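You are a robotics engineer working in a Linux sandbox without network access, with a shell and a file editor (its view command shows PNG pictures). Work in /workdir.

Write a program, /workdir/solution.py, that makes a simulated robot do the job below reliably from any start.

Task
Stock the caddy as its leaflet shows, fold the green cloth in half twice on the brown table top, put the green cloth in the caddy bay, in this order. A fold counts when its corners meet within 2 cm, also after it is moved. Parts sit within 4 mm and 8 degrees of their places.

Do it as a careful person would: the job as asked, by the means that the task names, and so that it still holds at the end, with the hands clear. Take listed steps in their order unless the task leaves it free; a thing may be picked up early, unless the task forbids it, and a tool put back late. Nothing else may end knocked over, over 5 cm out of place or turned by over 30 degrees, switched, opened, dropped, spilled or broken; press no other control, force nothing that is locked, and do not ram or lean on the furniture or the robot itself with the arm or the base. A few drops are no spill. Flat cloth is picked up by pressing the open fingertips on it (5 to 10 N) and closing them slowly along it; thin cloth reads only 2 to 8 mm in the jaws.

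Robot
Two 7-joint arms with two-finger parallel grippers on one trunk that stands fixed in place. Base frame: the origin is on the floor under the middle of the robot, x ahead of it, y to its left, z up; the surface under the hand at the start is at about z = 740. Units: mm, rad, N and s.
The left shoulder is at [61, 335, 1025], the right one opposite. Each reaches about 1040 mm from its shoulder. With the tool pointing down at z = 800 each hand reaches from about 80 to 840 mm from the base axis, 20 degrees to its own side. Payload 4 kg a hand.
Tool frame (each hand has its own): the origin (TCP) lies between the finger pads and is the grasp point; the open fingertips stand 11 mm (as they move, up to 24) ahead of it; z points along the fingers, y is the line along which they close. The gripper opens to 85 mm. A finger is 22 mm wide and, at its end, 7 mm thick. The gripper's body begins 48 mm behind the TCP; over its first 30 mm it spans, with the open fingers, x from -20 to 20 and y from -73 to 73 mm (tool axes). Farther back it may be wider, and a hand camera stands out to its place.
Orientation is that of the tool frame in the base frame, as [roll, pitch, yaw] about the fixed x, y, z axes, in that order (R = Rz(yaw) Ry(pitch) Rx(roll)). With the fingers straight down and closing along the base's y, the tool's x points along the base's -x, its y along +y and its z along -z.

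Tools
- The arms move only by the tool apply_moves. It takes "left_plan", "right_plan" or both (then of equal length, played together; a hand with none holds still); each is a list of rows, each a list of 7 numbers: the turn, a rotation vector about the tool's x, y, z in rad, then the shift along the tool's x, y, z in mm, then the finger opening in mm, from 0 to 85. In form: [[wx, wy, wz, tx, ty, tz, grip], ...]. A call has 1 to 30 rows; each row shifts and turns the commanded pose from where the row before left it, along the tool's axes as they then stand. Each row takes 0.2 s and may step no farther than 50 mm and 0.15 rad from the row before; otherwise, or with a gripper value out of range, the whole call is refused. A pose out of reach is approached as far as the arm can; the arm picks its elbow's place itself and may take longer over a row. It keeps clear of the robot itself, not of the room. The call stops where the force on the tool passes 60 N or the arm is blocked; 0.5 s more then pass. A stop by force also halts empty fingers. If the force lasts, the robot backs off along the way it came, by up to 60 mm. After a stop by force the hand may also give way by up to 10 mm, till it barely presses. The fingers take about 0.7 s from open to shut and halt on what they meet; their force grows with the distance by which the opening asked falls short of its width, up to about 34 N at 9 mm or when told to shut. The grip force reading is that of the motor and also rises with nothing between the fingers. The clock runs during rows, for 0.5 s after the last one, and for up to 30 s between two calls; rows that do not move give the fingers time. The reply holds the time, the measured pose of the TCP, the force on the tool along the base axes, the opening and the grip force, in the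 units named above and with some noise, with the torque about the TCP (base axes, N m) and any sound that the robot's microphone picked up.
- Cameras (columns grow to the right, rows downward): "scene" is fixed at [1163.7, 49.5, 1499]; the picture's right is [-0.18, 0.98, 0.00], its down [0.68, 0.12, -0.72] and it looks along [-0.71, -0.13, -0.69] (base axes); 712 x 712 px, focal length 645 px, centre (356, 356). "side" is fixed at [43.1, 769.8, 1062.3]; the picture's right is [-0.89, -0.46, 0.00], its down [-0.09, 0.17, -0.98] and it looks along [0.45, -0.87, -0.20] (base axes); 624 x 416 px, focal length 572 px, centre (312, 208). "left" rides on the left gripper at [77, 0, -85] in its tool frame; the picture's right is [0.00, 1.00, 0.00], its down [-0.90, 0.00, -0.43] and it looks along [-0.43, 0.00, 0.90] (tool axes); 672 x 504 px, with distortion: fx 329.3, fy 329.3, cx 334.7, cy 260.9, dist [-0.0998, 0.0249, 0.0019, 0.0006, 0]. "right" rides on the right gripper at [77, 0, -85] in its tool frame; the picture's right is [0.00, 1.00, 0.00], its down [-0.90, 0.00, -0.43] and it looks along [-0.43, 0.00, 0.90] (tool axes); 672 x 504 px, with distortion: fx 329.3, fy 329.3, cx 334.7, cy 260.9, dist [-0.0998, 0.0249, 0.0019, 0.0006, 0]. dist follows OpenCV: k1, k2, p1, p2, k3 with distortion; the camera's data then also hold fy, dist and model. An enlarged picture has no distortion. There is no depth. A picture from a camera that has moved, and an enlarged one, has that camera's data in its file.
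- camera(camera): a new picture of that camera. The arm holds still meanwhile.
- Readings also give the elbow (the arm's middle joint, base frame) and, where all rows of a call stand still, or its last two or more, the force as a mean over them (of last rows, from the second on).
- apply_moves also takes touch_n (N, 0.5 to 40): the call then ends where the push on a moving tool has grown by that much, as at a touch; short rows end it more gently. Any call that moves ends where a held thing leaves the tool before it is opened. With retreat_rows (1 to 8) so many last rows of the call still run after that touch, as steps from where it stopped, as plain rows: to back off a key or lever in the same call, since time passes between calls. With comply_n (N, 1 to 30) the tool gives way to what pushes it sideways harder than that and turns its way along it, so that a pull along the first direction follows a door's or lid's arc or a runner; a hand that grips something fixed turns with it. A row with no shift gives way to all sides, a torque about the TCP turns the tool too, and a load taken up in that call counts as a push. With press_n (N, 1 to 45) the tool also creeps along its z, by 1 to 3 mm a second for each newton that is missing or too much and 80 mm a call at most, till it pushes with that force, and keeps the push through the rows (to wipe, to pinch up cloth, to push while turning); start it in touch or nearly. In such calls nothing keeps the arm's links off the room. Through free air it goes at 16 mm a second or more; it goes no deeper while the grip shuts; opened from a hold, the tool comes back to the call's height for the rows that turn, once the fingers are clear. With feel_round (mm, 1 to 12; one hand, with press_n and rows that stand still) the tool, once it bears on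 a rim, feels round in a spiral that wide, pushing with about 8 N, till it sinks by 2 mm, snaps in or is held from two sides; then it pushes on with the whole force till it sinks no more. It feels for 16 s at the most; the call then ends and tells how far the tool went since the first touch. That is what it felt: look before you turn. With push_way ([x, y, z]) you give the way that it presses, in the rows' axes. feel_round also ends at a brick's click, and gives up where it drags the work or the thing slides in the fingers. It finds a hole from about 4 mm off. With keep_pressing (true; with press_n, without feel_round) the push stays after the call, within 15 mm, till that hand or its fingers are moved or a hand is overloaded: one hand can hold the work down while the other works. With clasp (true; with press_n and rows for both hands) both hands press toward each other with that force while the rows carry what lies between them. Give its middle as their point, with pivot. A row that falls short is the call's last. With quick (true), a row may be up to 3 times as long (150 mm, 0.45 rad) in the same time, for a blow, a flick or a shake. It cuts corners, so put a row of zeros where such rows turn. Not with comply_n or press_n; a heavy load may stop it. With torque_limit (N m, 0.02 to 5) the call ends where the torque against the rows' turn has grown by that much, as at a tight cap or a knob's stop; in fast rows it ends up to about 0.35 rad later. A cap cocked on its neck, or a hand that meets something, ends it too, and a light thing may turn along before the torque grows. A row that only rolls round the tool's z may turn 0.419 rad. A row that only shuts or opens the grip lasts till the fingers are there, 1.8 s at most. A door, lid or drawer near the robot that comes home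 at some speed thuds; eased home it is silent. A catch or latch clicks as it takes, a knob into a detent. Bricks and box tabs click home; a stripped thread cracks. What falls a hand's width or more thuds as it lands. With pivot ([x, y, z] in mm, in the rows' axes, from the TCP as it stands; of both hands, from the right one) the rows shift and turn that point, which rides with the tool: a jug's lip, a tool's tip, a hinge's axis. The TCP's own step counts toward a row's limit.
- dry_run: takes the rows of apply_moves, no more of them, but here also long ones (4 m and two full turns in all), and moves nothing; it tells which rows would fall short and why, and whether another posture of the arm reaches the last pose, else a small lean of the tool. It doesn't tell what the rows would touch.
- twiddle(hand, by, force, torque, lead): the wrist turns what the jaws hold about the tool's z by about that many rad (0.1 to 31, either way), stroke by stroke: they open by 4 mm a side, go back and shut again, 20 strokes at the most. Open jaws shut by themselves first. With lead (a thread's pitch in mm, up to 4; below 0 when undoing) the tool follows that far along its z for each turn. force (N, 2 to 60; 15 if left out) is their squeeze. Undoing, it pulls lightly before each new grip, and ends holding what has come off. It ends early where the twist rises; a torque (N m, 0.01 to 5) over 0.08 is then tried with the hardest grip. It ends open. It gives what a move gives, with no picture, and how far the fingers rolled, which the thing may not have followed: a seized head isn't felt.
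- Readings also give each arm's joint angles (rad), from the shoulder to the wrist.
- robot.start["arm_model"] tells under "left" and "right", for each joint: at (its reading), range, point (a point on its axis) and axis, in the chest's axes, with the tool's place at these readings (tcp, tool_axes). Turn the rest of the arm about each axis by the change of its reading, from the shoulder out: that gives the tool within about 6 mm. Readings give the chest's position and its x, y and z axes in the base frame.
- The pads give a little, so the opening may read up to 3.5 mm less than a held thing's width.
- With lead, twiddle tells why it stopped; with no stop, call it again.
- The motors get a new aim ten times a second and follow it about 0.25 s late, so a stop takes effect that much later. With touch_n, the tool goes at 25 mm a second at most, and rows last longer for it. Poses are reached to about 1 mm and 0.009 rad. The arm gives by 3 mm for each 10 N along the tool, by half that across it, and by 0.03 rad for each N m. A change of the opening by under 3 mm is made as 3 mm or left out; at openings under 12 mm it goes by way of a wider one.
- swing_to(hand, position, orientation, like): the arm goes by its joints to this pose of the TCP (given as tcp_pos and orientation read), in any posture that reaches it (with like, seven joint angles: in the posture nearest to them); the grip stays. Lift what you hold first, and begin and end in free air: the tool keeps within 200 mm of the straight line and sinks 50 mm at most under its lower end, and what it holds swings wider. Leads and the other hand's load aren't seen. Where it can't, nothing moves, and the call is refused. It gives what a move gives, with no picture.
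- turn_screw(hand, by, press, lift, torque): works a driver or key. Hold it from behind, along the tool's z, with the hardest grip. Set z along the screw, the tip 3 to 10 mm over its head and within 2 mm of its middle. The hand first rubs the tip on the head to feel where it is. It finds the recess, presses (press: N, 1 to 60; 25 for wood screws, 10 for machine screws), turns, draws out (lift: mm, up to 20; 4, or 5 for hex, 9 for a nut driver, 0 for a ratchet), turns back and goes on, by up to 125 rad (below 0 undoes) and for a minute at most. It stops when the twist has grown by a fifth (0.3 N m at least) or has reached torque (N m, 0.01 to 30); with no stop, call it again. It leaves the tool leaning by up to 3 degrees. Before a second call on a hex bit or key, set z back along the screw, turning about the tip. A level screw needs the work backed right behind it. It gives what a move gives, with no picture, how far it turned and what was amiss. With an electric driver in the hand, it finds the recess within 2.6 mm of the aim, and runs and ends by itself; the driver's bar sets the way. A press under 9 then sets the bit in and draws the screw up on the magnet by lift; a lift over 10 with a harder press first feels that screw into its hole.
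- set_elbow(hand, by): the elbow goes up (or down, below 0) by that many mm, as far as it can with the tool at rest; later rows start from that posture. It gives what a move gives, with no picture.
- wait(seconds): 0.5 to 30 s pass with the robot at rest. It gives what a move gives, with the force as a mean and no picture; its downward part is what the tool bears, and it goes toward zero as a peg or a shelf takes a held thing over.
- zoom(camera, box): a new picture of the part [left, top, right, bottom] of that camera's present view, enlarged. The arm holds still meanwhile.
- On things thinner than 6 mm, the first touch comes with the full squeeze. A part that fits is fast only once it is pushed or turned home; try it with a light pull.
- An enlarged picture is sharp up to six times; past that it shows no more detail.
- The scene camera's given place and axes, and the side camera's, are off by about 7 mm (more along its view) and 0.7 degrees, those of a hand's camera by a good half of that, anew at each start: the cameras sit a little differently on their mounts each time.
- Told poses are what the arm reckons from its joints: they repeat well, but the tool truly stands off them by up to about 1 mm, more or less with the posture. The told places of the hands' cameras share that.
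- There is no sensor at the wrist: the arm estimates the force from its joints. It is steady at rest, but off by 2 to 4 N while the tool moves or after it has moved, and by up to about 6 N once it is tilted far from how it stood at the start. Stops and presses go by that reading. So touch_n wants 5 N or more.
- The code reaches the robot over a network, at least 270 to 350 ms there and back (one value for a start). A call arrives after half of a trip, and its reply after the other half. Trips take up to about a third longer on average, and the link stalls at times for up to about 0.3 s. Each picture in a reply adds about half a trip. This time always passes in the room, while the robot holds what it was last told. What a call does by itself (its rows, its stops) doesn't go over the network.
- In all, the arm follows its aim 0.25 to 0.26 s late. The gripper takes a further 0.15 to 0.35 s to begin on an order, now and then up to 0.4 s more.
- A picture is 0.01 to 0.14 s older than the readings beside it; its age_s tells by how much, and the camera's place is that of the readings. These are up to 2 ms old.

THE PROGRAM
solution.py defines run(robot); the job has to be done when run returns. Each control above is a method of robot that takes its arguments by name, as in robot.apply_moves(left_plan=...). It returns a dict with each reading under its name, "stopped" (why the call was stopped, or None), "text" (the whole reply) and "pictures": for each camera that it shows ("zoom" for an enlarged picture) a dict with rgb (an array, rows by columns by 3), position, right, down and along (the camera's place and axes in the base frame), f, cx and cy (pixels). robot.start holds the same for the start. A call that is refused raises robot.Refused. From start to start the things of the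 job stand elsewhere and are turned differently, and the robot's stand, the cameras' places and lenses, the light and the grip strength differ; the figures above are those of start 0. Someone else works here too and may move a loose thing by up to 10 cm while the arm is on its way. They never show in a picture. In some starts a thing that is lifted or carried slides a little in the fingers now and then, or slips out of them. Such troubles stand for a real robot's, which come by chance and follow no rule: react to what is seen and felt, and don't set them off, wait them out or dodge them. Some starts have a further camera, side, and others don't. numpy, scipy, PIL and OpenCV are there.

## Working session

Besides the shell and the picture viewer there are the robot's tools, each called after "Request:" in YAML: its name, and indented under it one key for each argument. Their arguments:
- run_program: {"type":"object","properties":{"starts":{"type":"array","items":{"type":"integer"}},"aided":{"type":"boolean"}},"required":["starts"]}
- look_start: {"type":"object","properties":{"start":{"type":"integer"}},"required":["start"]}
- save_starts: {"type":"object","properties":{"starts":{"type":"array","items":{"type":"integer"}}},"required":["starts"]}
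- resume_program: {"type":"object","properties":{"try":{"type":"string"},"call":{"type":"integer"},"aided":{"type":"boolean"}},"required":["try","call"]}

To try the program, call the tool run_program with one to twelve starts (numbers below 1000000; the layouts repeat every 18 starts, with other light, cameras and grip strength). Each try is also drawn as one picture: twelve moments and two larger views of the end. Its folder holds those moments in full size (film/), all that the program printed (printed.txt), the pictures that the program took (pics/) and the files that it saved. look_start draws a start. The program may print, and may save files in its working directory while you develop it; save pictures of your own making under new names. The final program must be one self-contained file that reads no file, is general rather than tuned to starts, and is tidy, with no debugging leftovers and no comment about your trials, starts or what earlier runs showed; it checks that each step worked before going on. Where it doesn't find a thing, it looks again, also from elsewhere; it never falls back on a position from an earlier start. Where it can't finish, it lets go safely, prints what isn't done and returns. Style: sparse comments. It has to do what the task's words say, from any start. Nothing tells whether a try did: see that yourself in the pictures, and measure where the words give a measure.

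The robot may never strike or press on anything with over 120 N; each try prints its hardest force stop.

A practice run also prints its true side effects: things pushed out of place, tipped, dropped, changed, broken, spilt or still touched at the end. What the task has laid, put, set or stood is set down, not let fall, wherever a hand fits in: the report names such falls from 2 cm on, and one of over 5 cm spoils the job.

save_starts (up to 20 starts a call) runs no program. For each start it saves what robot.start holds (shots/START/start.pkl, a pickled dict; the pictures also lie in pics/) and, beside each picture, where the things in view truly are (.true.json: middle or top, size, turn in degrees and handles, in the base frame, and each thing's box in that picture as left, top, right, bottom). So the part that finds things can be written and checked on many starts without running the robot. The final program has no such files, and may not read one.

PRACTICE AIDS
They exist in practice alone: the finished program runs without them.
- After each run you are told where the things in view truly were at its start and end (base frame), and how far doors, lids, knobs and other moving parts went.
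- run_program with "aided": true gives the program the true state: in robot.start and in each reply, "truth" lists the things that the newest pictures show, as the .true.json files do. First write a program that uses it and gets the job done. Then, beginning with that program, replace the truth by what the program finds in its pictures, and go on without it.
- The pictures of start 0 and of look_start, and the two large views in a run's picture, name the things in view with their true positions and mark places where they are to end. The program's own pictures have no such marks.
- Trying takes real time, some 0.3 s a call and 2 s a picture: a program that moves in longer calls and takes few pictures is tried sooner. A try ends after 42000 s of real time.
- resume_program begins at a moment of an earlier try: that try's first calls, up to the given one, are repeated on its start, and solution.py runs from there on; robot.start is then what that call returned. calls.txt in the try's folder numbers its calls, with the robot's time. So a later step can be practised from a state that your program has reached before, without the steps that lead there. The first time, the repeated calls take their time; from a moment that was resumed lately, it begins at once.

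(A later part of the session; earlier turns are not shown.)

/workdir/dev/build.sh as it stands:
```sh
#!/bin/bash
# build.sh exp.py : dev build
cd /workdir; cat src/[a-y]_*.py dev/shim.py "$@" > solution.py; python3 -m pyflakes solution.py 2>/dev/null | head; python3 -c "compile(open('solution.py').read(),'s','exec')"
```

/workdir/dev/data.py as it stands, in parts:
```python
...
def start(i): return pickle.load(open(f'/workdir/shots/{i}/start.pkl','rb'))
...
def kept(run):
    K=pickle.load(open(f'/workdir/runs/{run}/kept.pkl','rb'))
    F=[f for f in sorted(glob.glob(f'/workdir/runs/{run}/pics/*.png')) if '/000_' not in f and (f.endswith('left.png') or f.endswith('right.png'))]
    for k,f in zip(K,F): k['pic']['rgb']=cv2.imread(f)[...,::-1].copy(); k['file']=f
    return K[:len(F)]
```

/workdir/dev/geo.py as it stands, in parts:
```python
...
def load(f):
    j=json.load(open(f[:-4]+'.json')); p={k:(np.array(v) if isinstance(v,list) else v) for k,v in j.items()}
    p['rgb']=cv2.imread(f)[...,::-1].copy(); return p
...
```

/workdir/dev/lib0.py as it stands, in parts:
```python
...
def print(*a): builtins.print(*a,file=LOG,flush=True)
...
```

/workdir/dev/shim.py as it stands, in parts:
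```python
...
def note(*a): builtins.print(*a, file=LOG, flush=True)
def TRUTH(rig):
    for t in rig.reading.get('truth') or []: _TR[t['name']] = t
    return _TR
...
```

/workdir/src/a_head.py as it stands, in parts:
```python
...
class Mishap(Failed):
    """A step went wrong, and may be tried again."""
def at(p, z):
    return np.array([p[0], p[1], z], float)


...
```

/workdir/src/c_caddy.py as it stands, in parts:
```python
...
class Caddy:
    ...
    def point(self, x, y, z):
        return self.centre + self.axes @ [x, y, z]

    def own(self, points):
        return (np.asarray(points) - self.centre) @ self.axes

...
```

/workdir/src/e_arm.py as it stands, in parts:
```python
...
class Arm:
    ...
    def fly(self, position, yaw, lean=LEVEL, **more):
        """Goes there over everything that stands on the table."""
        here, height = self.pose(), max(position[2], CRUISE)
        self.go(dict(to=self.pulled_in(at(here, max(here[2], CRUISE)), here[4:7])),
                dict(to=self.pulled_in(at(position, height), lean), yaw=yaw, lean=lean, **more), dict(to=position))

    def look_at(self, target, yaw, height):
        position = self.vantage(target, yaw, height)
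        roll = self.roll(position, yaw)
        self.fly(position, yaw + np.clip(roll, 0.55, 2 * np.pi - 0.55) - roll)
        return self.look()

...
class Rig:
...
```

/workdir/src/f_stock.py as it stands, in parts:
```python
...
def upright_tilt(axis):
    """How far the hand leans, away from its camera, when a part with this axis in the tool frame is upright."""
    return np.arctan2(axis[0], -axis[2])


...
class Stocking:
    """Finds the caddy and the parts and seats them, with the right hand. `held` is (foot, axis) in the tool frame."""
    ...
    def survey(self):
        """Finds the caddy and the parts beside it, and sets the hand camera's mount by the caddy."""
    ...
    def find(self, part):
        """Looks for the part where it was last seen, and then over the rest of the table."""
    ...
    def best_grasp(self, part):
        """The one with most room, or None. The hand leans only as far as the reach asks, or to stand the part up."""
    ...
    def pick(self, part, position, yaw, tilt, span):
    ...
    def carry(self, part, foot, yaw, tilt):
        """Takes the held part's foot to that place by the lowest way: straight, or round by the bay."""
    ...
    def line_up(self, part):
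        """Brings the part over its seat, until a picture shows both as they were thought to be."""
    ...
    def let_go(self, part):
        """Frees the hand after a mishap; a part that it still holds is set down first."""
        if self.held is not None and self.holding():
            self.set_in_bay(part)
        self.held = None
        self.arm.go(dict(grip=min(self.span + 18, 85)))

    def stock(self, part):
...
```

View /workdir/runs/039_start337/film.png

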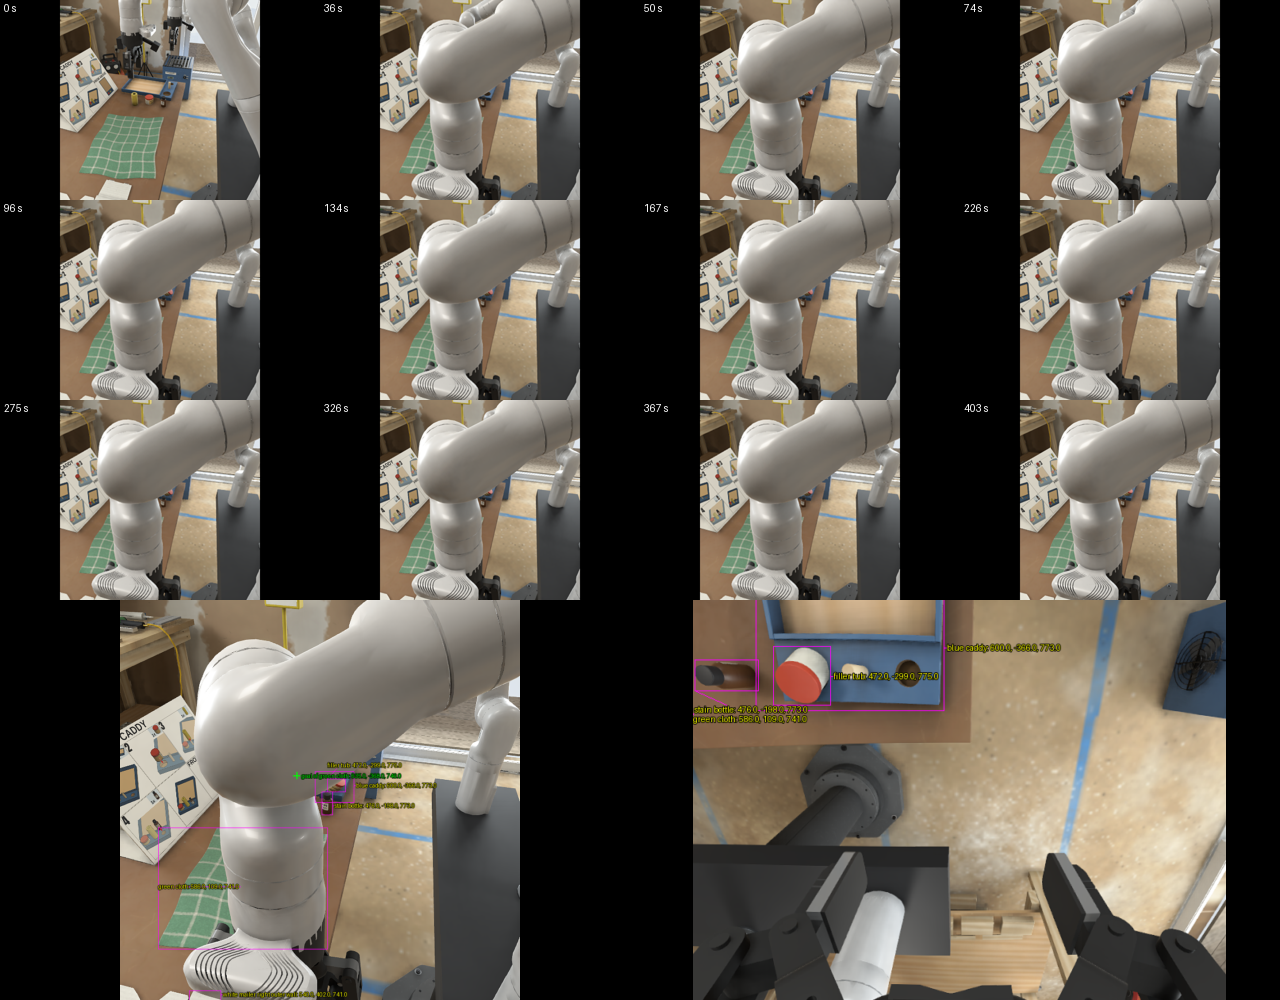

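```bash
cd /workdir; head -45 runs/039_start337/calls.txt | cut -c1-150; cat dev/x12.py dev/model.py | cut -c1-200; ls runs/038_start337 runs/033_start320; ls shots | wc -l; du -sh runs
```

```text
1 11.5 s swing_to
2 16.5 s swing_to
3 18.2 s apply_moves
4 18.5 s camera
5 22.3 s apply_moves
6 22.6 s camera
7 26.4 s apply_moves
8 26.7 s camera
9 36.2 s apply_moves
10 36.6 s camera
11 38.0 s apply_moves
12 38.3 s camera
13 39.5 s apply_moves
14 41.7 s apply_moves
15 43.7 s apply_moves
16 44.0 s camera
17 49.1 s apply_moves
18 49.4 s camera
19 49.9 s camera
20 50.5 s camera
21 52.0 s apply_moves
22 55.2 s apply_moves
23 55.5 s camera
24 59.3 s apply_moves
25 59.6 s camera
26 63.4 s apply_moves
27 63.7 s camera
28 72.1 s apply_moves
29 72.5 s camera
30 73.0 s camera
31 73.5 s camera
32 74.0 s camera
33 75.1 s apply_moves
34 78.5 s apply_moves
35 78.9 s camera
36 82.7 s apply_moves
37 83.0 s camera
38 86.8 s apply_moves
39 87.1 s camera
40 96.2 s apply_moves
41 98.9 s apply_moves
42 102.5 s apply_moves
43 104.4 s apply_moves
44 107.4 s apply_moves
45 107.7 s camera
def resumed(robot):
    s = robot.start; s.setdefault('arm_model', MODEL)
    r = robot.camera(camera='scene'); s.update(robot.wait(seconds=0.5)); s['pictures'] = {'scene': r['pictures']['scene']}
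    s.setdefault('chest position', [0, 0, 1025])
    for t in r.get('truth') or []: _TR[t['name']] = t
    rig = Rig(robot); rig.right.grip = 0
    t = TRUTH(rig)['blue caddy']; st = Stocking(rig); st.caddy = Caddy(*t['centre'][:2], np.radians(t['yaw'] + 90))
    return rig, st

def show(rig, tag, pic=True):
    arm = rig.right; tip = arm.position + 24 * arm.axes[:, 2]
    if pic: peek(rig, tip + 20 * X, 110)
    note(tag, 'tip', tip.round(), (true_corners(rig) - at(tip, 746)).round().astype(int).tolist(), 'wall', round(time.time() - T0))

def run(robot):
    rig, st = resumed(robot); arm, caddy, length = rig.right, st.caddy, 127
    skew = np.arcsin(max(caddy.bay[0] - 620, 0) / 334)
    note('resumed', rig.reading['time_s'], caddy.pose, skew)
    def over_bay(left, z, tilt, share):
        along = wrap(caddy.pose[2], np.pi)
        return dict(tip=caddy.bay + rotation(along * Z) @ [share * 31, left, z], axes=edgewise(along - np.pi / 2, np.pi / 2 - tilt, skew))
    show(rig, 'begin', False)
    if arm.position[2] > 900:
        path = ((-122, 215, 0.1, 0.3), (-122, 160, 0.1, 0.3), (-90, 125, 0.25, 0.5), (-50, 95, 0.45, 0.7), (0, 63, 0.55, 0.9), (45, 32, 0.55, 1), (length - 88, 14, 0.55, 1))
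        for a, b in ((0, 7),):
            arm.go(*[over_bay(*p) for p in path[a:b]], step=15); show(rig, f'leg{b}'); arm.look()
    arm.go(dict(grip=22), rest=2); show(rig, 'open'); arm.look()
    arm.go(dict(by=-35 * arm.axes[:, 2]), step=12); show(rig, 'back'); arm.look()
    arm.go(dict(by=10 * Y + 70 * Z), step=12); show(rig, 'up'); arm.look()
MODEL = {'left': {'at': [0.11048, 0.33964, -0.51574, 1.48946, 0.16895, 1.35699, 2.5035], 'range': [[-3.05433, 3.05433], [-2.19911, 2.19911], [-3.05433, 3.05433], [0.03491, 2.53073], [-3.05433, 3.05433
runs/033_start320:
calls.txt
film.png
printed.txt
solution.py

runs/038_start337:
calls.txt
film.png
kept.pkl
log.txt
printed.txt
solution.py
36
335M	runs
```

```bash
cd /workdir; python3 - <<'E'
import pickle
K=pickle.load(open('runs/039_start337/kept.pkl','rb'))
print(K[9]['truth']['filler tub']); print(K[9]['truth']['blue caddy'])
E
cat > dev/x16.py <<'E'
TRIALS = (4, 1, 3)
def run(robot):
    rig = Rig(robot); st = Stocking(rig); st.survey(); arm = st.arm
    rng = np.random.default_rng(int(robot.start['pictures']['scene']['rgb'].sum()))
    play, armed = rig.play, [0]
    def dropping(plans, **options):
        if not armed[0]: return play(plans, **options)
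        armed[0] = 0; rows = np.array(plans[arm], float)
        moved = np.cumsum(np.linalg.norm(rows[::-1, 3:6], axis=1))[::-1]
        k = int(np.argmax(np.r_[moved, 0] < rng.uniform(15, 100)))
        k = min(k, len(rows) - 1); rows[k:, 6] = st.span + 7
        play({arm: rows[:k + 3].tolist()}); note('DROP row', k, 'of', len(rows), 'left', round(moved[k]))
        raise Mishap('dropped')
    rig.play = dropping
    for part, count in zip(st.parts, TRIALS):
        origin = None
        for trial in range(count):
            t0, n0 = rig.reading['time_s'], len(KEPT)
            try:
                try:
                    grasp = st.best_grasp(part); st.pick(part, *grasp)
                    if origin is None: origin = part.foot.copy(), grasp[1]
                    else: st.carry(part, origin[0] + 20 * Z, origin[1], upright_tilt(st.held[1]))
                    armed[0] = 1; st.line_up(part)
                except (Mishap, TypeError) as m:
                    note('TRIAL', part.name, trial, m)
                armed[0] = 0
                st.let_go(part); st.find(part)
                t = TRUTH(rig)[part.name]; note('LANDED', part.name, st.caddy.own(np.array(t['centre'])), 'tilt', t.get('tilt'), 'pic', len(KEPT) - 1)
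                st.stock(part); part.seated = trial == count - 1
                note('RESULT ok', part.name, round(rig.reading['time_s'] - t0), TRUTH(rig)[part.name].get('tilt'))
            except Failed as f:
                t = TRUTH(rig)[part.name]
                note('RESULT FAILED', part.name, f, st.caddy.own(np.array(t['centre'])), t.get('tilt')); break
    rig.left.fly(at((560, 480), 1020), np.pi); arm.look_at(st.caddy.point(-127, 0, 0), np.pi, 200)
E
dev/build.sh dev/x16.py
```

```text
{'name': 'filler tub', 'centre': [471.0, -298.0, 777.0], 'size': [49.0, 49.0, 42.0], 'yaw': -171.0, 'tilt': 52, 'foot_top_z': [742.0, 812.0]}
{'name': 'blue caddy', 'centre': [600.0, -366.0, 773.0], 'size': [200.0, 325.0, 67.0], 'yaw': -93.0, 'tilt': 0, 'foot_top_z': [740.0, 807.0]}
```

Request:
run_program:
  starts: [342,343,344,345,346,347,348,349,350,351,352,353]
  aided: true

```text
start 342: the program ran to its end; ended at 1133 s after 563 calls; force stops 0; side effects: none; picture: runs/040_start342/film.png
truly, at the start (base frame, mm): blue caddy middle [570.0, -308.0, 773.0], turned -90.0 degrees; filler tub middle [717.0, -26.0, 761.0], turned 116.0 degrees; roller sleeve middle [703.0, -115.0, 778.0], turned -26.0 degrees; stain bottle middle [401.0, -156.0, 773.0], turned 150.0 degrees; green cloth middle [547.0, 122.0, 741.0], its own corners [[386.0, -67.0, 741.0], [691.0, -67.0, 741.0], [699.0, 298.0, 741.0], [394.0, 298.0, 741.0]], 100% lying open; brown table top top [680.0, 225.0, 740.0], turned -90.0 degrees; caddy bay top [605.0, -308.0, 746.0], turned -90.0 degrees; white mailer right inner wall middle [490.0, 387.0, 741.0], turned to 0.0 degrees (shut 90.0, open 0.0); white mailer right wall top middle [490.0, 419.0, 741.0], turned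 to 0.0 degrees (shut 90.0, open 0.0); leaflet middle [870.0, -93.0, 873.0], turned -91.0 degrees; white mailer right outer wall middle [490.0, 452.0, 741.0], turned to -0.0 degrees (shut 90.0, open 0.0); white mailer right back ear middle [574.0, 460.0, 741.0], turned to 0.0 degrees (shut 90.0, open 0.0)
truly, at the end (base frame, mm): blue caddy middle [555.0, -290.0, 773.0], turned -101.0 degrees; filler tub middle [439.0, -211.0, 774.0], turned 35.0 degrees; roller sleeve middle [429.0, -273.0, 800.0], turned -137.0 degrees; stain bottle middle [419.0, -328.0, 779.0], turned 145.0 degrees; green cloth middle [547.0, 122.0, 741.0], its own corners [[386.0, -67.0, 741.0], [691.0, -67.0, 741.0], [699.0, 298.0, 741.0], [394.0, 298.0, 741.0]], 100% lying open; brown table top top [680.0, 225.0, 740.0], turned -90.0 degrees; caddy bay top [590.0, -297.0, 746.0], turned -101.0 degrees; white mailer right back ear middle [574.0, 460.0, 741.0], turned to 0.0 degrees (shut 90.0, open 0.0); white mailer right outer wall middle [490.0, 452.0, 741.0], turned to -0.0 degrees (shut 90.0, open 0.0); white mailer back wall middle [576.0, 570.0, 741.0], turned to -0.0 degrees (shut 90.0, open 0.0); white mailer right wall top middle [490.0, 419.0, 741.0], turned to 0.0 degrees (shut 90.0, open 0.0); white mailer right lid wing middle [661.0, 472.0, 741.0], turned to 0.0 degrees (shut 90.0, open 0.0); white mailer middle [490.0, 570.0, 741.0], turned -90.0 degrees; white mailer right inner wall middle [490.0, 387.0, 741.0], turned to 0.0 degrees (shut 90.0, open 0.0); white mailer lid middle [660.0, 570.0, 741.0], turned to -0.0 degrees (shut 90.0, open 0.0); white mailer right front ear middle [405.0, 460.0, 741.0], turned to -0.0 degrees (shut 90.0, open 0.0)
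truly, parts that move: white mailer right inner wall turns from 90 (shut) to 0 (open) degrees: 0 at the start, 0 to 0 on the way, 0 at the end; white mailer right wall top turns from 90 (shut) to 0 (open) degrees: 0 at the start, 0 to 0 on the way, 0 at the end; white mailer right outer wall turns from 90 (shut) to 0 (open) degrees: -0 at the start, -0 to -0 on the way, -0 at the end; white mailer right back ear turns from 90 (shut) to 0 (open) degrees: 0 at the start, 0 to 0 on the way, 0 at the end; white mailer right front ear turns from 90 (shut) to 0 (open) degrees: -0 at the start, -0 to -0 on the way, -0 at the end; white mailer front wall turns from 90 (shut) to 0 (open) degrees: 0 at the start, 0 to 0 on the way, 0 at the end; white mailer back wall turns from 90 (shut) to 0 (open) degrees: -0 at the start, -0 to -0 on the way, -0 at the end; white mailer right lid wing turns from 90 (shut) to 0 (open) degrees: 0 at the start, 0 to 0 on the way, 0 at the end

start 343: the program ran to its end; ended at 1094 s after 593 calls; force stops 0; side effects: none; picture: runs/040_start343/film.png
truly, at the start (base frame, mm): blue caddy middle [617.0, -213.0, 773.0], turned -86.0 degrees; filler tub middle [536.0, -36.0, 761.0], turned -29.0 degrees; roller sleeve middle [692.0, -16.0, 778.0], turned 94.0 degrees; stain bottle middle [608.0, -17.0, 773.0], turned 150.0 degrees; green cloth middle [673.0, 227.0, 742.0], its own corners [[555.0, 15.0, 741.0], [810.0, 69.0, 741.0], [796.0, 418.0, 742.0], [495.0, 375.0, 741.0]], 99% lying open; brown table top top [780.0, 325.0, 740.0], turned -90.0 degrees; caddy bay top [652.0, -211.0, 746.0], turned -86.0 degrees; leaflet middle [915.0, -95.0, 873.0], turned -89.0 degrees
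truly, at the end (base frame, mm): blue caddy middle [623.0, -213.0, 773.0], turned -86.0 degrees; filler tub middle [493.0, -176.0, 783.0], turned -83.0 degrees; roller sleeve middle [495.0, -227.0, 800.0], turned 58.0 degrees; stain bottle middle [499.0, -284.0, 779.0], turned 51.0 degrees; green cloth middle [673.0, 227.0, 742.0], its own corners [[555.0, 15.0, 741.0], [810.0, 69.0, 741.0], [796.0, 418.0, 742.0], [495.0, 375.0, 741.0]], 99% lying open; brown table top top [780.0, 325.0, 740.0], turned -90.0 degrees; caddy bay top [658.0, -211.0, 746.0], turned -86.0 degrees; white mailer right inner wall middle [590.0, 487.0, 741.0], turned to 0.0 degrees (shut 90.0, open 0.0); white mailer right wall top middle [590.0, 519.0, 741.0], turned to 0.0 degrees (shut 90.0, open 0.0); white mailer right outer wall middle [590.0, 552.0, 741.0], turned to -0.0 degrees (shut 90.0, open 0.0); white mailer right front ear middle [505.0, 560.0, 741.0], turned to -0.0 degrees (shut 90.0, open 0.0); white mailer right back ear middle [674.0, 560.0, 741.0], turned to 0.0 degrees (shut 90.0, open 0.0); white mailer middle [590.0, 670.0, 741.0], turned -90.0 degrees; white mailer front wall middle [504.0, 670.0, 741.0], turned to 0.0 degrees (shut 90.0, open 0.0); white mailer right lid wing middle [761.0, 572.0, 741.0], turned to 0.0 degrees (shut 90.0, open 0.0); white mailer back wall middle [676.0, 670.0, 741.0], turned to -0.0 degrees (shut 90.0, open 0.0)
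truly, parts that move: white mailer right front ear turns from 90 (shut) to 0 (open) degrees: -0 at the start, -0 to -0 on the way, -0 at the end; white mailer right inner wall turns from 90 (shut) to 0 (open) degrees: 0 at the start, 0 to 0 on the way, 0 at the end; white mailer right wall top turns from 90 (shut) to 0 (open) degrees: 0 at the start, 0 to 0 on the way, 0 at the end; white mailer right outer wall turns from 90 (shut) to 0 (open) degrees: -0 at the start, -0 to -0 on the way, -0 at the end; white mailer front wall turns from 90 (shut) to 0 (open) degrees: 0 at the start, 0 to 0 on the way, 0 at the end; white mailer right back ear turns from 90 (shut) to 0 (open) degrees: 0 at the start, 0 to 0 on the way, 0 at the end; white mailer left front ear turns from 90 (shut) to 0 (open) degrees: -0 at the start, -0 to -0 on the way, -0 at the end; white mailer back wall turns from 90 (shut) to 0 (open) degrees: -0 at the start, -0 to -0 on the way, -0 at the end

start 344: the program ran to its end; ended at 1182 s after 541 calls; force stops 0; side effects: none; picture: runs/040_start344/film.png
truly, at the start (base frame, mm): blue caddy middle [559.0, -338.0, 773.0], turned 87.0 degrees; filler tub middle [486.0, -115.0, 761.0], turned -24.0 degrees; roller sleeve middle [725.0, -142.0, 778.0], turned 81.0 degrees; stain bottle middle [561.0, -146.0, 773.0], turned -150.0 degrees; green cloth middle [531.0, 128.0, 741.0], its own corners [[332.0, -22.0, 741.0], [630.0, -87.0, 741.0], [716.0, 267.0, 741.0], [418.0, 332.0, 741.0]], 100% lying open; brown table top top [680.0, 225.0, 740.0], turned -90.0 degrees; caddy bay top [524.0, -336.0, 746.0], turned 87.0 degrees; white mailer right inner wall middle [490.0, 387.0, 741.0], turned to 0.0 degrees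 (shut 90.0, open 0.0); white mailer right wall top middle [490.0, 419.0, 741.0], turned to 0.0 degrees (shut 90.0, open 0.0); leaflet middle [874.0, -209.0, 873.0], turned -86.0 degrees
truly, at the end (base frame, mm): blue caddy middle [546.0, -346.0, 773.0], turned 90.0 degrees; filler tub middle [675.0, -405.0, 767.0], turned 90.0 degrees; roller sleeve middle [674.0, -340.0, 800.0], turned 10.0 degrees; stain bottle middle [673.0, -283.0, 779.0], turned -35.0 degrees; green cloth middle [531.0, 128.0, 741.0], its own corners [[332.0, -22.0, 741.0], [630.0, -87.0, 741.0], [716.0, 267.0, 741.0], [418.0, 332.0, 741.0]], 100% lying open; brown table top top [680.0, 225.0, 740.0], turned -90.0 degrees; caddy bay top [511.0, -346.0, 746.0], turned 90.0 degrees; leaflet middle [874.0, -209.0, 873.0], turned -86.0 degrees; white mailer right back ear middle [575.0, 460.0, 741.0], turned to 0.0 degrees (shut 90.0, open 0.0); white mailer right outer wall middle [490.0, 452.0, 741.0], turned to -0.0 degrees (shut 90.0, open 0.0); white mailer back wall middle [576.0, 570.0, 741.0], turned to -0.0 degrees (shut 90.0, open 0.0); white mailer right wall top middle [490.0, 419.0, 741.0], turned to 0.0 degrees (shut 90.0, open 0.0); white mailer right lid wing middle [661.0, 471.0, 741.0], turned to 0.0 degrees (shut 90.0, open 0.0); white mailer middle [490.0, 570.0, 741.0], turned -90.0 degrees; white mailer right inner wall middle [490.0, 387.0, 741.0], turned to 0.0 degrees (shut 90.0, open 0.0); white mailer lid middle [660.0, 570.0, 741.0], turned to -0.0 degrees (shut 90.0, open 0.0)
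truly, parts that move: white mailer right inner wall turns from 90 (shut) to 0 (open) degrees: 0 at the start, 0 to 0 on the way, 0 at the end; white mailer right wall top turns from 90 (shut) to 0 (open) degrees: 0 at the start, 0 to 0 on the way, 0 at the end; white mailer right front ear turns from 90 (shut) to 0 (open) degrees: -0 at the start, -0 to -0 on the way, -0 at the end; white mailer front wall turns from 90 (shut) to 0 (open) degrees: 0 at the start, 0 to 0 on the way, 0 at the end; white mailer right outer wall turns from 90 (shut) to 0 (open) degrees: -0 at the start, -0 to -0 on the way, -0 at the end; white mailer right back ear turns from 90 (shut) to 0 (open) degrees: 0 at the start, 0 to 0 on the way, 0 at the end; white mailer left front ear turns from 90 (shut) to 0 (open) degrees: -0 at the start, -0 to -0 on the way, -0 at the end; white mailer back wall turns from 90 (shut) to 0 (open) degrees: -0 at the start, -0 to -0 on the way, -0 at the end

start 345: the program ran to its end; ended at 1132 s after 565 calls; force stops 0; side effects: none; picture: runs/040_start345/film.png
truly, at the start (base frame, mm): blue caddy middle [586.0, -272.0, 773.0], turned 98.0 degrees; filler tub middle [480.0, -79.0, 761.0], turned -69.0 degrees; roller sleeve middle [788.0, -63.0, 778.0], turned -115.0 degrees; stain bottle middle [580.0, -102.0, 773.0], turned 115.0 degrees; green cloth middle [553.0, 152.0, 741.0], its own corners [[400.0, -44.0, 741.0], [705.0, -30.0, 741.0], [697.0, 334.0, 741.0], [393.0, 321.0, 741.0]], 100% lying open; brown table top top [730.0, 275.0, 740.0], turned -90.0 degrees; caddy bay top [551.0, -276.0, 746.0], turned 98.0 degrees; white mailer right inner wall middle [540.0, 437.0, 741.0], turned to 0.0 degrees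 (shut 90.0, open 0.0); white mailer right wall top middle [540.0, 469.0, 741.0], turned to 0.0 degrees (shut 90.0, open 0.0); white mailer right outer wall middle [540.0, 502.0, 741.0], turned to -0.0 degrees (shut 90.0, open 0.0); white mailer right front ear middle [455.0, 510.0, 741.0], turned to -0.0 degrees (shut 90.0, open 0.0); white mailer right back ear middle [624.0, 510.0, 741.0], turned to 0.0 degrees (shut 90.0, open 0.0)
truly, at the end (base frame, mm): blue caddy middle [588.0, -269.0, 773.0], turned 99.0 degrees; filler tub middle [723.0, -307.0, 767.0], turned -140.0 degrees; roller sleeve middle [712.0, -242.0, 800.0], turned 165.0 degrees; stain bottle middle [703.0, -186.0, 779.0], turned -21.0 degrees; green cloth middle [553.0, 152.0, 741.0], its own corners [[400.0, -44.0, 741.0], [705.0, -30.0, 741.0], [697.0, 334.0, 741.0], [393.0, 321.0, 741.0]], 100% lying open; brown table top top [730.0, 275.0, 740.0], turned -90.0 degrees; caddy bay top [553.0, -274.0, 746.0], turned 99.0 degrees; white mailer right wall top middle [540.0, 469.0, 741.0], turned to 0.0 degrees (shut 90.0, open 0.0); white mailer right outer wall middle [540.0, 502.0, 741.0], turned to -0.0 degrees (shut 90.0, open 0.0); white mailer right inner wall middle [540.0, 437.0, 741.0], turned to 0.0 degrees (shut 90.0, open 0.0); white mailer right back ear middle [624.0, 510.0, 741.0], turned to 0.0 degrees (shut 90.0, open 0.0); white mailer right front ear middle [455.0, 510.0, 741.0], turned to -0.0 degrees (shut 90.0, open 0.0); white mailer middle [540.0, 620.0, 741.0], turned -90.0 degrees; white mailer back wall middle [626.0, 620.0, 741.0], turned to -0.0 degrees (shut 90.0, open 0.0); white mailer right lid wing middle [711.0, 522.0, 741.0], turned to 0.0 degrees (shut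 90.0, open 0.0); white mailer front wall middle [454.0, 620.0, 741.0], turned to 0.0 degrees (shut 90.0, open 0.0)
truly, parts that move: white mailer right inner wall turns from 90 (shut) to 0 (open) degrees: 0 at the start, 0 to 0 on the way, 0 at the end; white mailer right wall top turns from 90 (shut) to 0 (open) degrees: 0 at the start, 0 to 0 on the way, 0 at the end; white mailer right outer wall turns from 90 (shut) to 0 (open) degrees: -0 at the start, -0 to -0 on the way, -0 at the end; white mailer right front ear turns from 90 (shut) to 0 (open) degrees: -0 at the start, -0 to -0 on the way, -0 at the end; white mailer right back ear turns from 90 (shut) to 0 (open) degrees: 0 at the start, 0 to 0 on the way, 0 at the end; white mailer front wall turns from 90 (shut) to 0 (open) degrees: 0 at the start, 0 to 0 on the way, 0 at the end; white mailer left front ear turns from 90 (shut) to 0 (open) degrees: -0 at the start, -0 to -0 on the way, -0 at the end; white mailer back wall turns from 90 (shut) to 0 (open) degrees: -0 at the start, -0 to -0 on the way, -0 at the end

start 346: the program ran to its end; ended at 962 s after 491 calls; force stops 0; side effects: none; picture: runs/040_start346/film.png
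truly, at the start (base frame, mm): blue caddy middle [513.0, -364.0, 773.0], turned -91.0 degrees; filler tub middle [706.0, -125.0, 761.0], turned 80.0 degrees; roller sleeve middle [653.0, -205.0, 778.0], turned -27.0 degrees; stain bottle middle [496.0, -170.0, 773.0], turned 81.0 degrees; green cloth middle [586.0, 98.0, 741.0], its own corners [[415.0, -83.0, 741.0], [719.0, -98.0, 741.0], [746.0, 266.0, 741.0], [441.0, 281.0, 741.0]], 100% lying open; brown table top top [680.0, 175.0, 740.0], turned -90.0 degrees; caddy bay top [548.0, -364.0, 746.0], turned -91.0 degrees; leaflet middle [877.0, -108.0, 873.0], turned -96.0 degrees; white mailer right inner wall middle [490.0, 337.0, 741.0], turned to 0.0 degrees (shut 90.0, open 0.0)
truly, at the end (base frame, mm): blue caddy middle [514.0, -364.0, 773.0], turned -91.0 degrees; filler tub middle [383.0, -302.0, 776.0], turned -100.0 degrees; roller sleeve middle [387.0, -368.0, 800.0], turned 67.0 degrees; stain bottle middle [385.0, -423.0, 779.0], turned 45.0 degrees; green cloth middle [586.0, 98.0, 741.0], its own corners [[415.0, -83.0, 741.0], [719.0, -98.0, 741.0], [746.0, 266.0, 741.0], [441.0, 281.0, 741.0]], 100% lying open; brown table top top [680.0, 175.0, 740.0], turned -90.0 degrees; caddy bay top [549.0, -364.0, 746.0], turned -91.0 degrees; white mailer back wall middle [576.0, 520.0, 741.0], turned to -0.0 degrees (shut 90.0, open 0.0); white mailer right back ear middle [575.0, 410.0, 741.0], turned to 0.0 degrees (shut 90.0, open 0.0); white mailer middle [490.0, 520.0, 741.0], turned -90.0 degrees; white mailer right outer wall middle [490.0, 402.0, 741.0], turned to -0.0 degrees (shut 90.0, open 0.0); white mailer lid middle [660.0, 520.0, 741.0], turned to -0.0 degrees (shut 90.0, open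 0.0); white mailer right lid wing middle [661.0, 422.0, 741.0], turned to 0.0 degrees (shut 90.0, open 0.0); white mailer right wall top middle [490.0, 369.0, 741.0], turned to 0.0 degrees (shut 90.0, open 0.0); white mailer left back ear middle [574.0, 630.0, 741.0], turned to 0.0 degrees (shut 90.0, open 0.0); white mailer right inner wall middle [490.0, 337.0, 741.0], turned to 0.0 degrees (shut 90.0, open 0.0)
truly, parts that move: white mailer right inner wall turns from 90 (shut) to 0 (open) degrees: 0 at the start, 0 to 0 on the way, 0 at the end; white mailer front wall turns from 90 (shut) to 0 (open) degrees: 0 at the start, 0 to 0 on the way, 0 at the end; white mailer right front ear turns from 90 (shut) to 0 (open) degrees: -0 at the start, -0 to -0 on the way, -0 at the end; white mailer right outer wall turns from 90 (shut) to 0 (open) degrees: -0 at the start, -0 to -0 on the way, -0 at the end; white mailer left front ear turns from 90 (shut) to 0 (open) degrees: -0 at the start, -0 to -0 on the way, -0 at the end; white mailer right wall top turns from 90 (shut) to 0 (open) degrees: 0 at the start, 0 to 0 on the way, 0 at the end; white mailer left outer wall turns from 90 (shut) to 0 (open) degrees: -0 at the start, -0 to -0 on the way, -0 at the end; white mailer back wall turns from 90 (shut) to 0 (open) degrees: -0 at the start, -0 to -0 on the way, -0 at the end

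start 347: the program ran to its end; ended at 895 s after 431 calls; force stops 0; side effects: none; picture: runs/040_start347/film.png
truly, at the start (base frame, mm): blue caddy middle [610.0, -221.0, 773.0], turned -94.0 degrees; filler tub middle [632.0, -48.0, 761.0], turned -83.0 degrees; roller sleeve middle [514.0, -35.0, 778.0], turned -174.0 degrees; stain bottle middle [711.0, -20.0, 773.0], turned -94.0 degrees; green cloth middle [572.0, 241.0, 741.0], its own corners [[412.0, 51.0, 741.0], [717.0, 53.0, 741.0], [723.0, 418.0, 741.0], [418.0, 415.0, 741.0]], 100% lying open; brown table top top [730.0, 325.0, 740.0], turned -90.0 degrees; caddy bay top [645.0, -223.0, 746.0], turned -94.0 degrees
truly, at the end (base frame, mm): blue caddy middle [630.0, -227.0, 773.0], turned -96.0 degrees; filler tub middle [505.0, -153.0, 775.0], turned 46.0 degrees; roller sleeve middle [503.0, -220.0, 800.0], turned 152.0 degrees; stain bottle middle [497.0, -276.0, 779.0], turned -107.0 degrees; green cloth middle [572.0, 241.0, 741.0], its own corners [[412.0, 51.0, 741.0], [717.0, 53.0, 741.0], [723.0, 418.0, 741.0], [418.0, 415.0, 741.0]], 100% lying open; brown table top top [730.0, 325.0, 740.0], turned -90.0 degrees; caddy bay top [665.0, -231.0, 746.0], turned -96.0 degrees; white mailer right inner wall middle [540.0, 487.0, 741.0], turned to 0.0 degrees (shut 90.0, open 0.0); white mailer right wall top middle [540.0, 519.0, 741.0], turned to 0.0 degrees (shut 90.0, open 0.0); white mailer right outer wall middle [540.0, 552.0, 741.0], turned to -0.0 degrees (shut 90.0, open 0.0); white mailer right back ear middle [624.0, 560.0, 741.0], turned to 0.0 degrees (shut 90.0, open 0.0); white mailer right front ear middle [455.0, 560.0, 741.0], turned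 to -0.0 degrees (shut 90.0, open 0.0); white mailer right lid wing middle [711.0, 572.0, 741.0], turned to 0.0 degrees (shut 90.0, open 0.0); white mailer middle [540.0, 670.0, 741.0], turned -90.0 degrees; white mailer back wall middle [626.0, 670.0, 741.0], turned to -0.0 degrees (shut 90.0, open 0.0); white mailer front wall middle [454.0, 670.0, 741.0], turned to 0.0 degrees (shut 90.0, open 0.0)
truly, parts that move: white mailer right front ear turns from 90 (shut) to 0 (open) degrees: -0 at the start, -0 to -0 on the way, -0 at the end; white mailer right inner wall turns from 90 (shut) to 0 (open) degrees: 0 at the start, 0 to 0 on the way, 0 at the end; white mailer right wall top turns from 90 (shut) to 0 (open) degrees: 0 at the start, 0 to 0 on the way, 0 at the end; white mailer right outer wall turns from 90 (shut) to 0 (open) degrees: -0 at the start, -0 to -0 on the way, -0 at the end; white mailer front wall turns from 90 (shut) to 0 (open) degrees: 0 at the start, 0 to 0 on the way, 0 at the end; white mailer right back ear turns from 90 (shut) to 0 (open) degrees: 0 at the start, 0 to 0 on the way, 0 at the end; white mailer left front ear turns from 90 (shut) to 0 (open) degrees: -0 at the start, -0 to -0 on the way, -0 at the end; white mailer back wall turns from 90 (shut) to 0 (open) degrees: -0 at the start, -0 to -0 on the way, -0 at the end

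start 348: the program ran to its end; ended at 798 s after 402 calls; force stops 0; side effects: pc filler on the floor; pc stain on the floor; picture: runs/040_start348/film.png
truly, at the start (base frame, mm): blue caddy middle [521.0, -358.0, 773.0], turned -84.0 degrees; filler tub middle [379.0, -185.0, 761.0], turned -3.0 degrees; roller sleeve middle [668.0, -192.0, 778.0], turned 33.0 degrees; stain bottle middle [540.0, -196.0, 773.0], turned -97.0 degrees; green cloth middle [526.0, 93.0, 741.0], its own corners [[371.0, -101.0, 741.0], [676.0, -91.0, 741.0], [672.0, 274.0, 741.0], [367.0, 264.0, 741.0]], 100% lying open; brown table top top [680.0, 175.0, 740.0], turned -90.0 degrees; caddy bay top [556.0, -354.0, 746.0], turned -84.0 degrees; white mailer right inner wall middle [490.0, 337.0, 741.0], turned to 0.0 degrees (shut 90.0, open 0.0); leaflet middle [855.0, -109.0, 873.0], turned -98.0 degrees; white mailer right wall top middle [490.0, 369.0, 741.0], turned to 0.0 degrees (shut 90.0, open 0.0)
truly, at the end (base frame, mm): blue caddy middle [509.0, -350.0, 773.0], turned -84.0 degrees; filler tub middle [-76.0, -415.0, 24.0], turned 50.0 degrees; roller sleeve middle [383.0, -370.0, 800.0], turned 10.0 degrees; stain bottle middle [333.0, -579.0, 15.0], turned 0.0 degrees; green cloth middle [526.0, 93.0, 741.0], its own corners [[371.0, -101.0, 741.0], [676.0, -91.0, 741.0], [672.0, 274.0, 741.0], [367.0, 264.0, 741.0]], 100% lying open; brown table top top [680.0, 175.0, 740.0], turned -90.0 degrees; caddy bay top [543.0, -346.0, 746.0], turned -84.0 degrees; white mailer back wall middle [576.0, 520.0, 741.0], turned to -0.0 degrees (shut 90.0, open 0.0); white mailer right back ear middle [575.0, 410.0, 741.0], turned to 0.0 degrees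 (shut 90.0, open 0.0); white mailer middle [490.0, 520.0, 741.0], turned -90.0 degrees; white mailer right outer wall middle [490.0, 402.0, 741.0], turned to -0.0 degrees (shut 90.0, open 0.0); white mailer lid middle [660.0, 520.0, 741.0], turned to -0.0 degrees (shut 90.0, open 0.0); white mailer right lid wing middle [661.0, 422.0, 741.0], turned to 0.0 degrees (shut 90.0, open 0.0); white mailer right wall top middle [490.0, 369.0, 741.0], turned to 0.0 degrees (shut 90.0, open 0.0); white mailer right inner wall middle [490.0, 337.0, 741.0], turned to 0.0 degrees (shut 90.0, open 0.0); white mailer front wall middle [404.0, 520.0, 741.0], turned to 0.0 degrees (shut 90.0, open 0.0)
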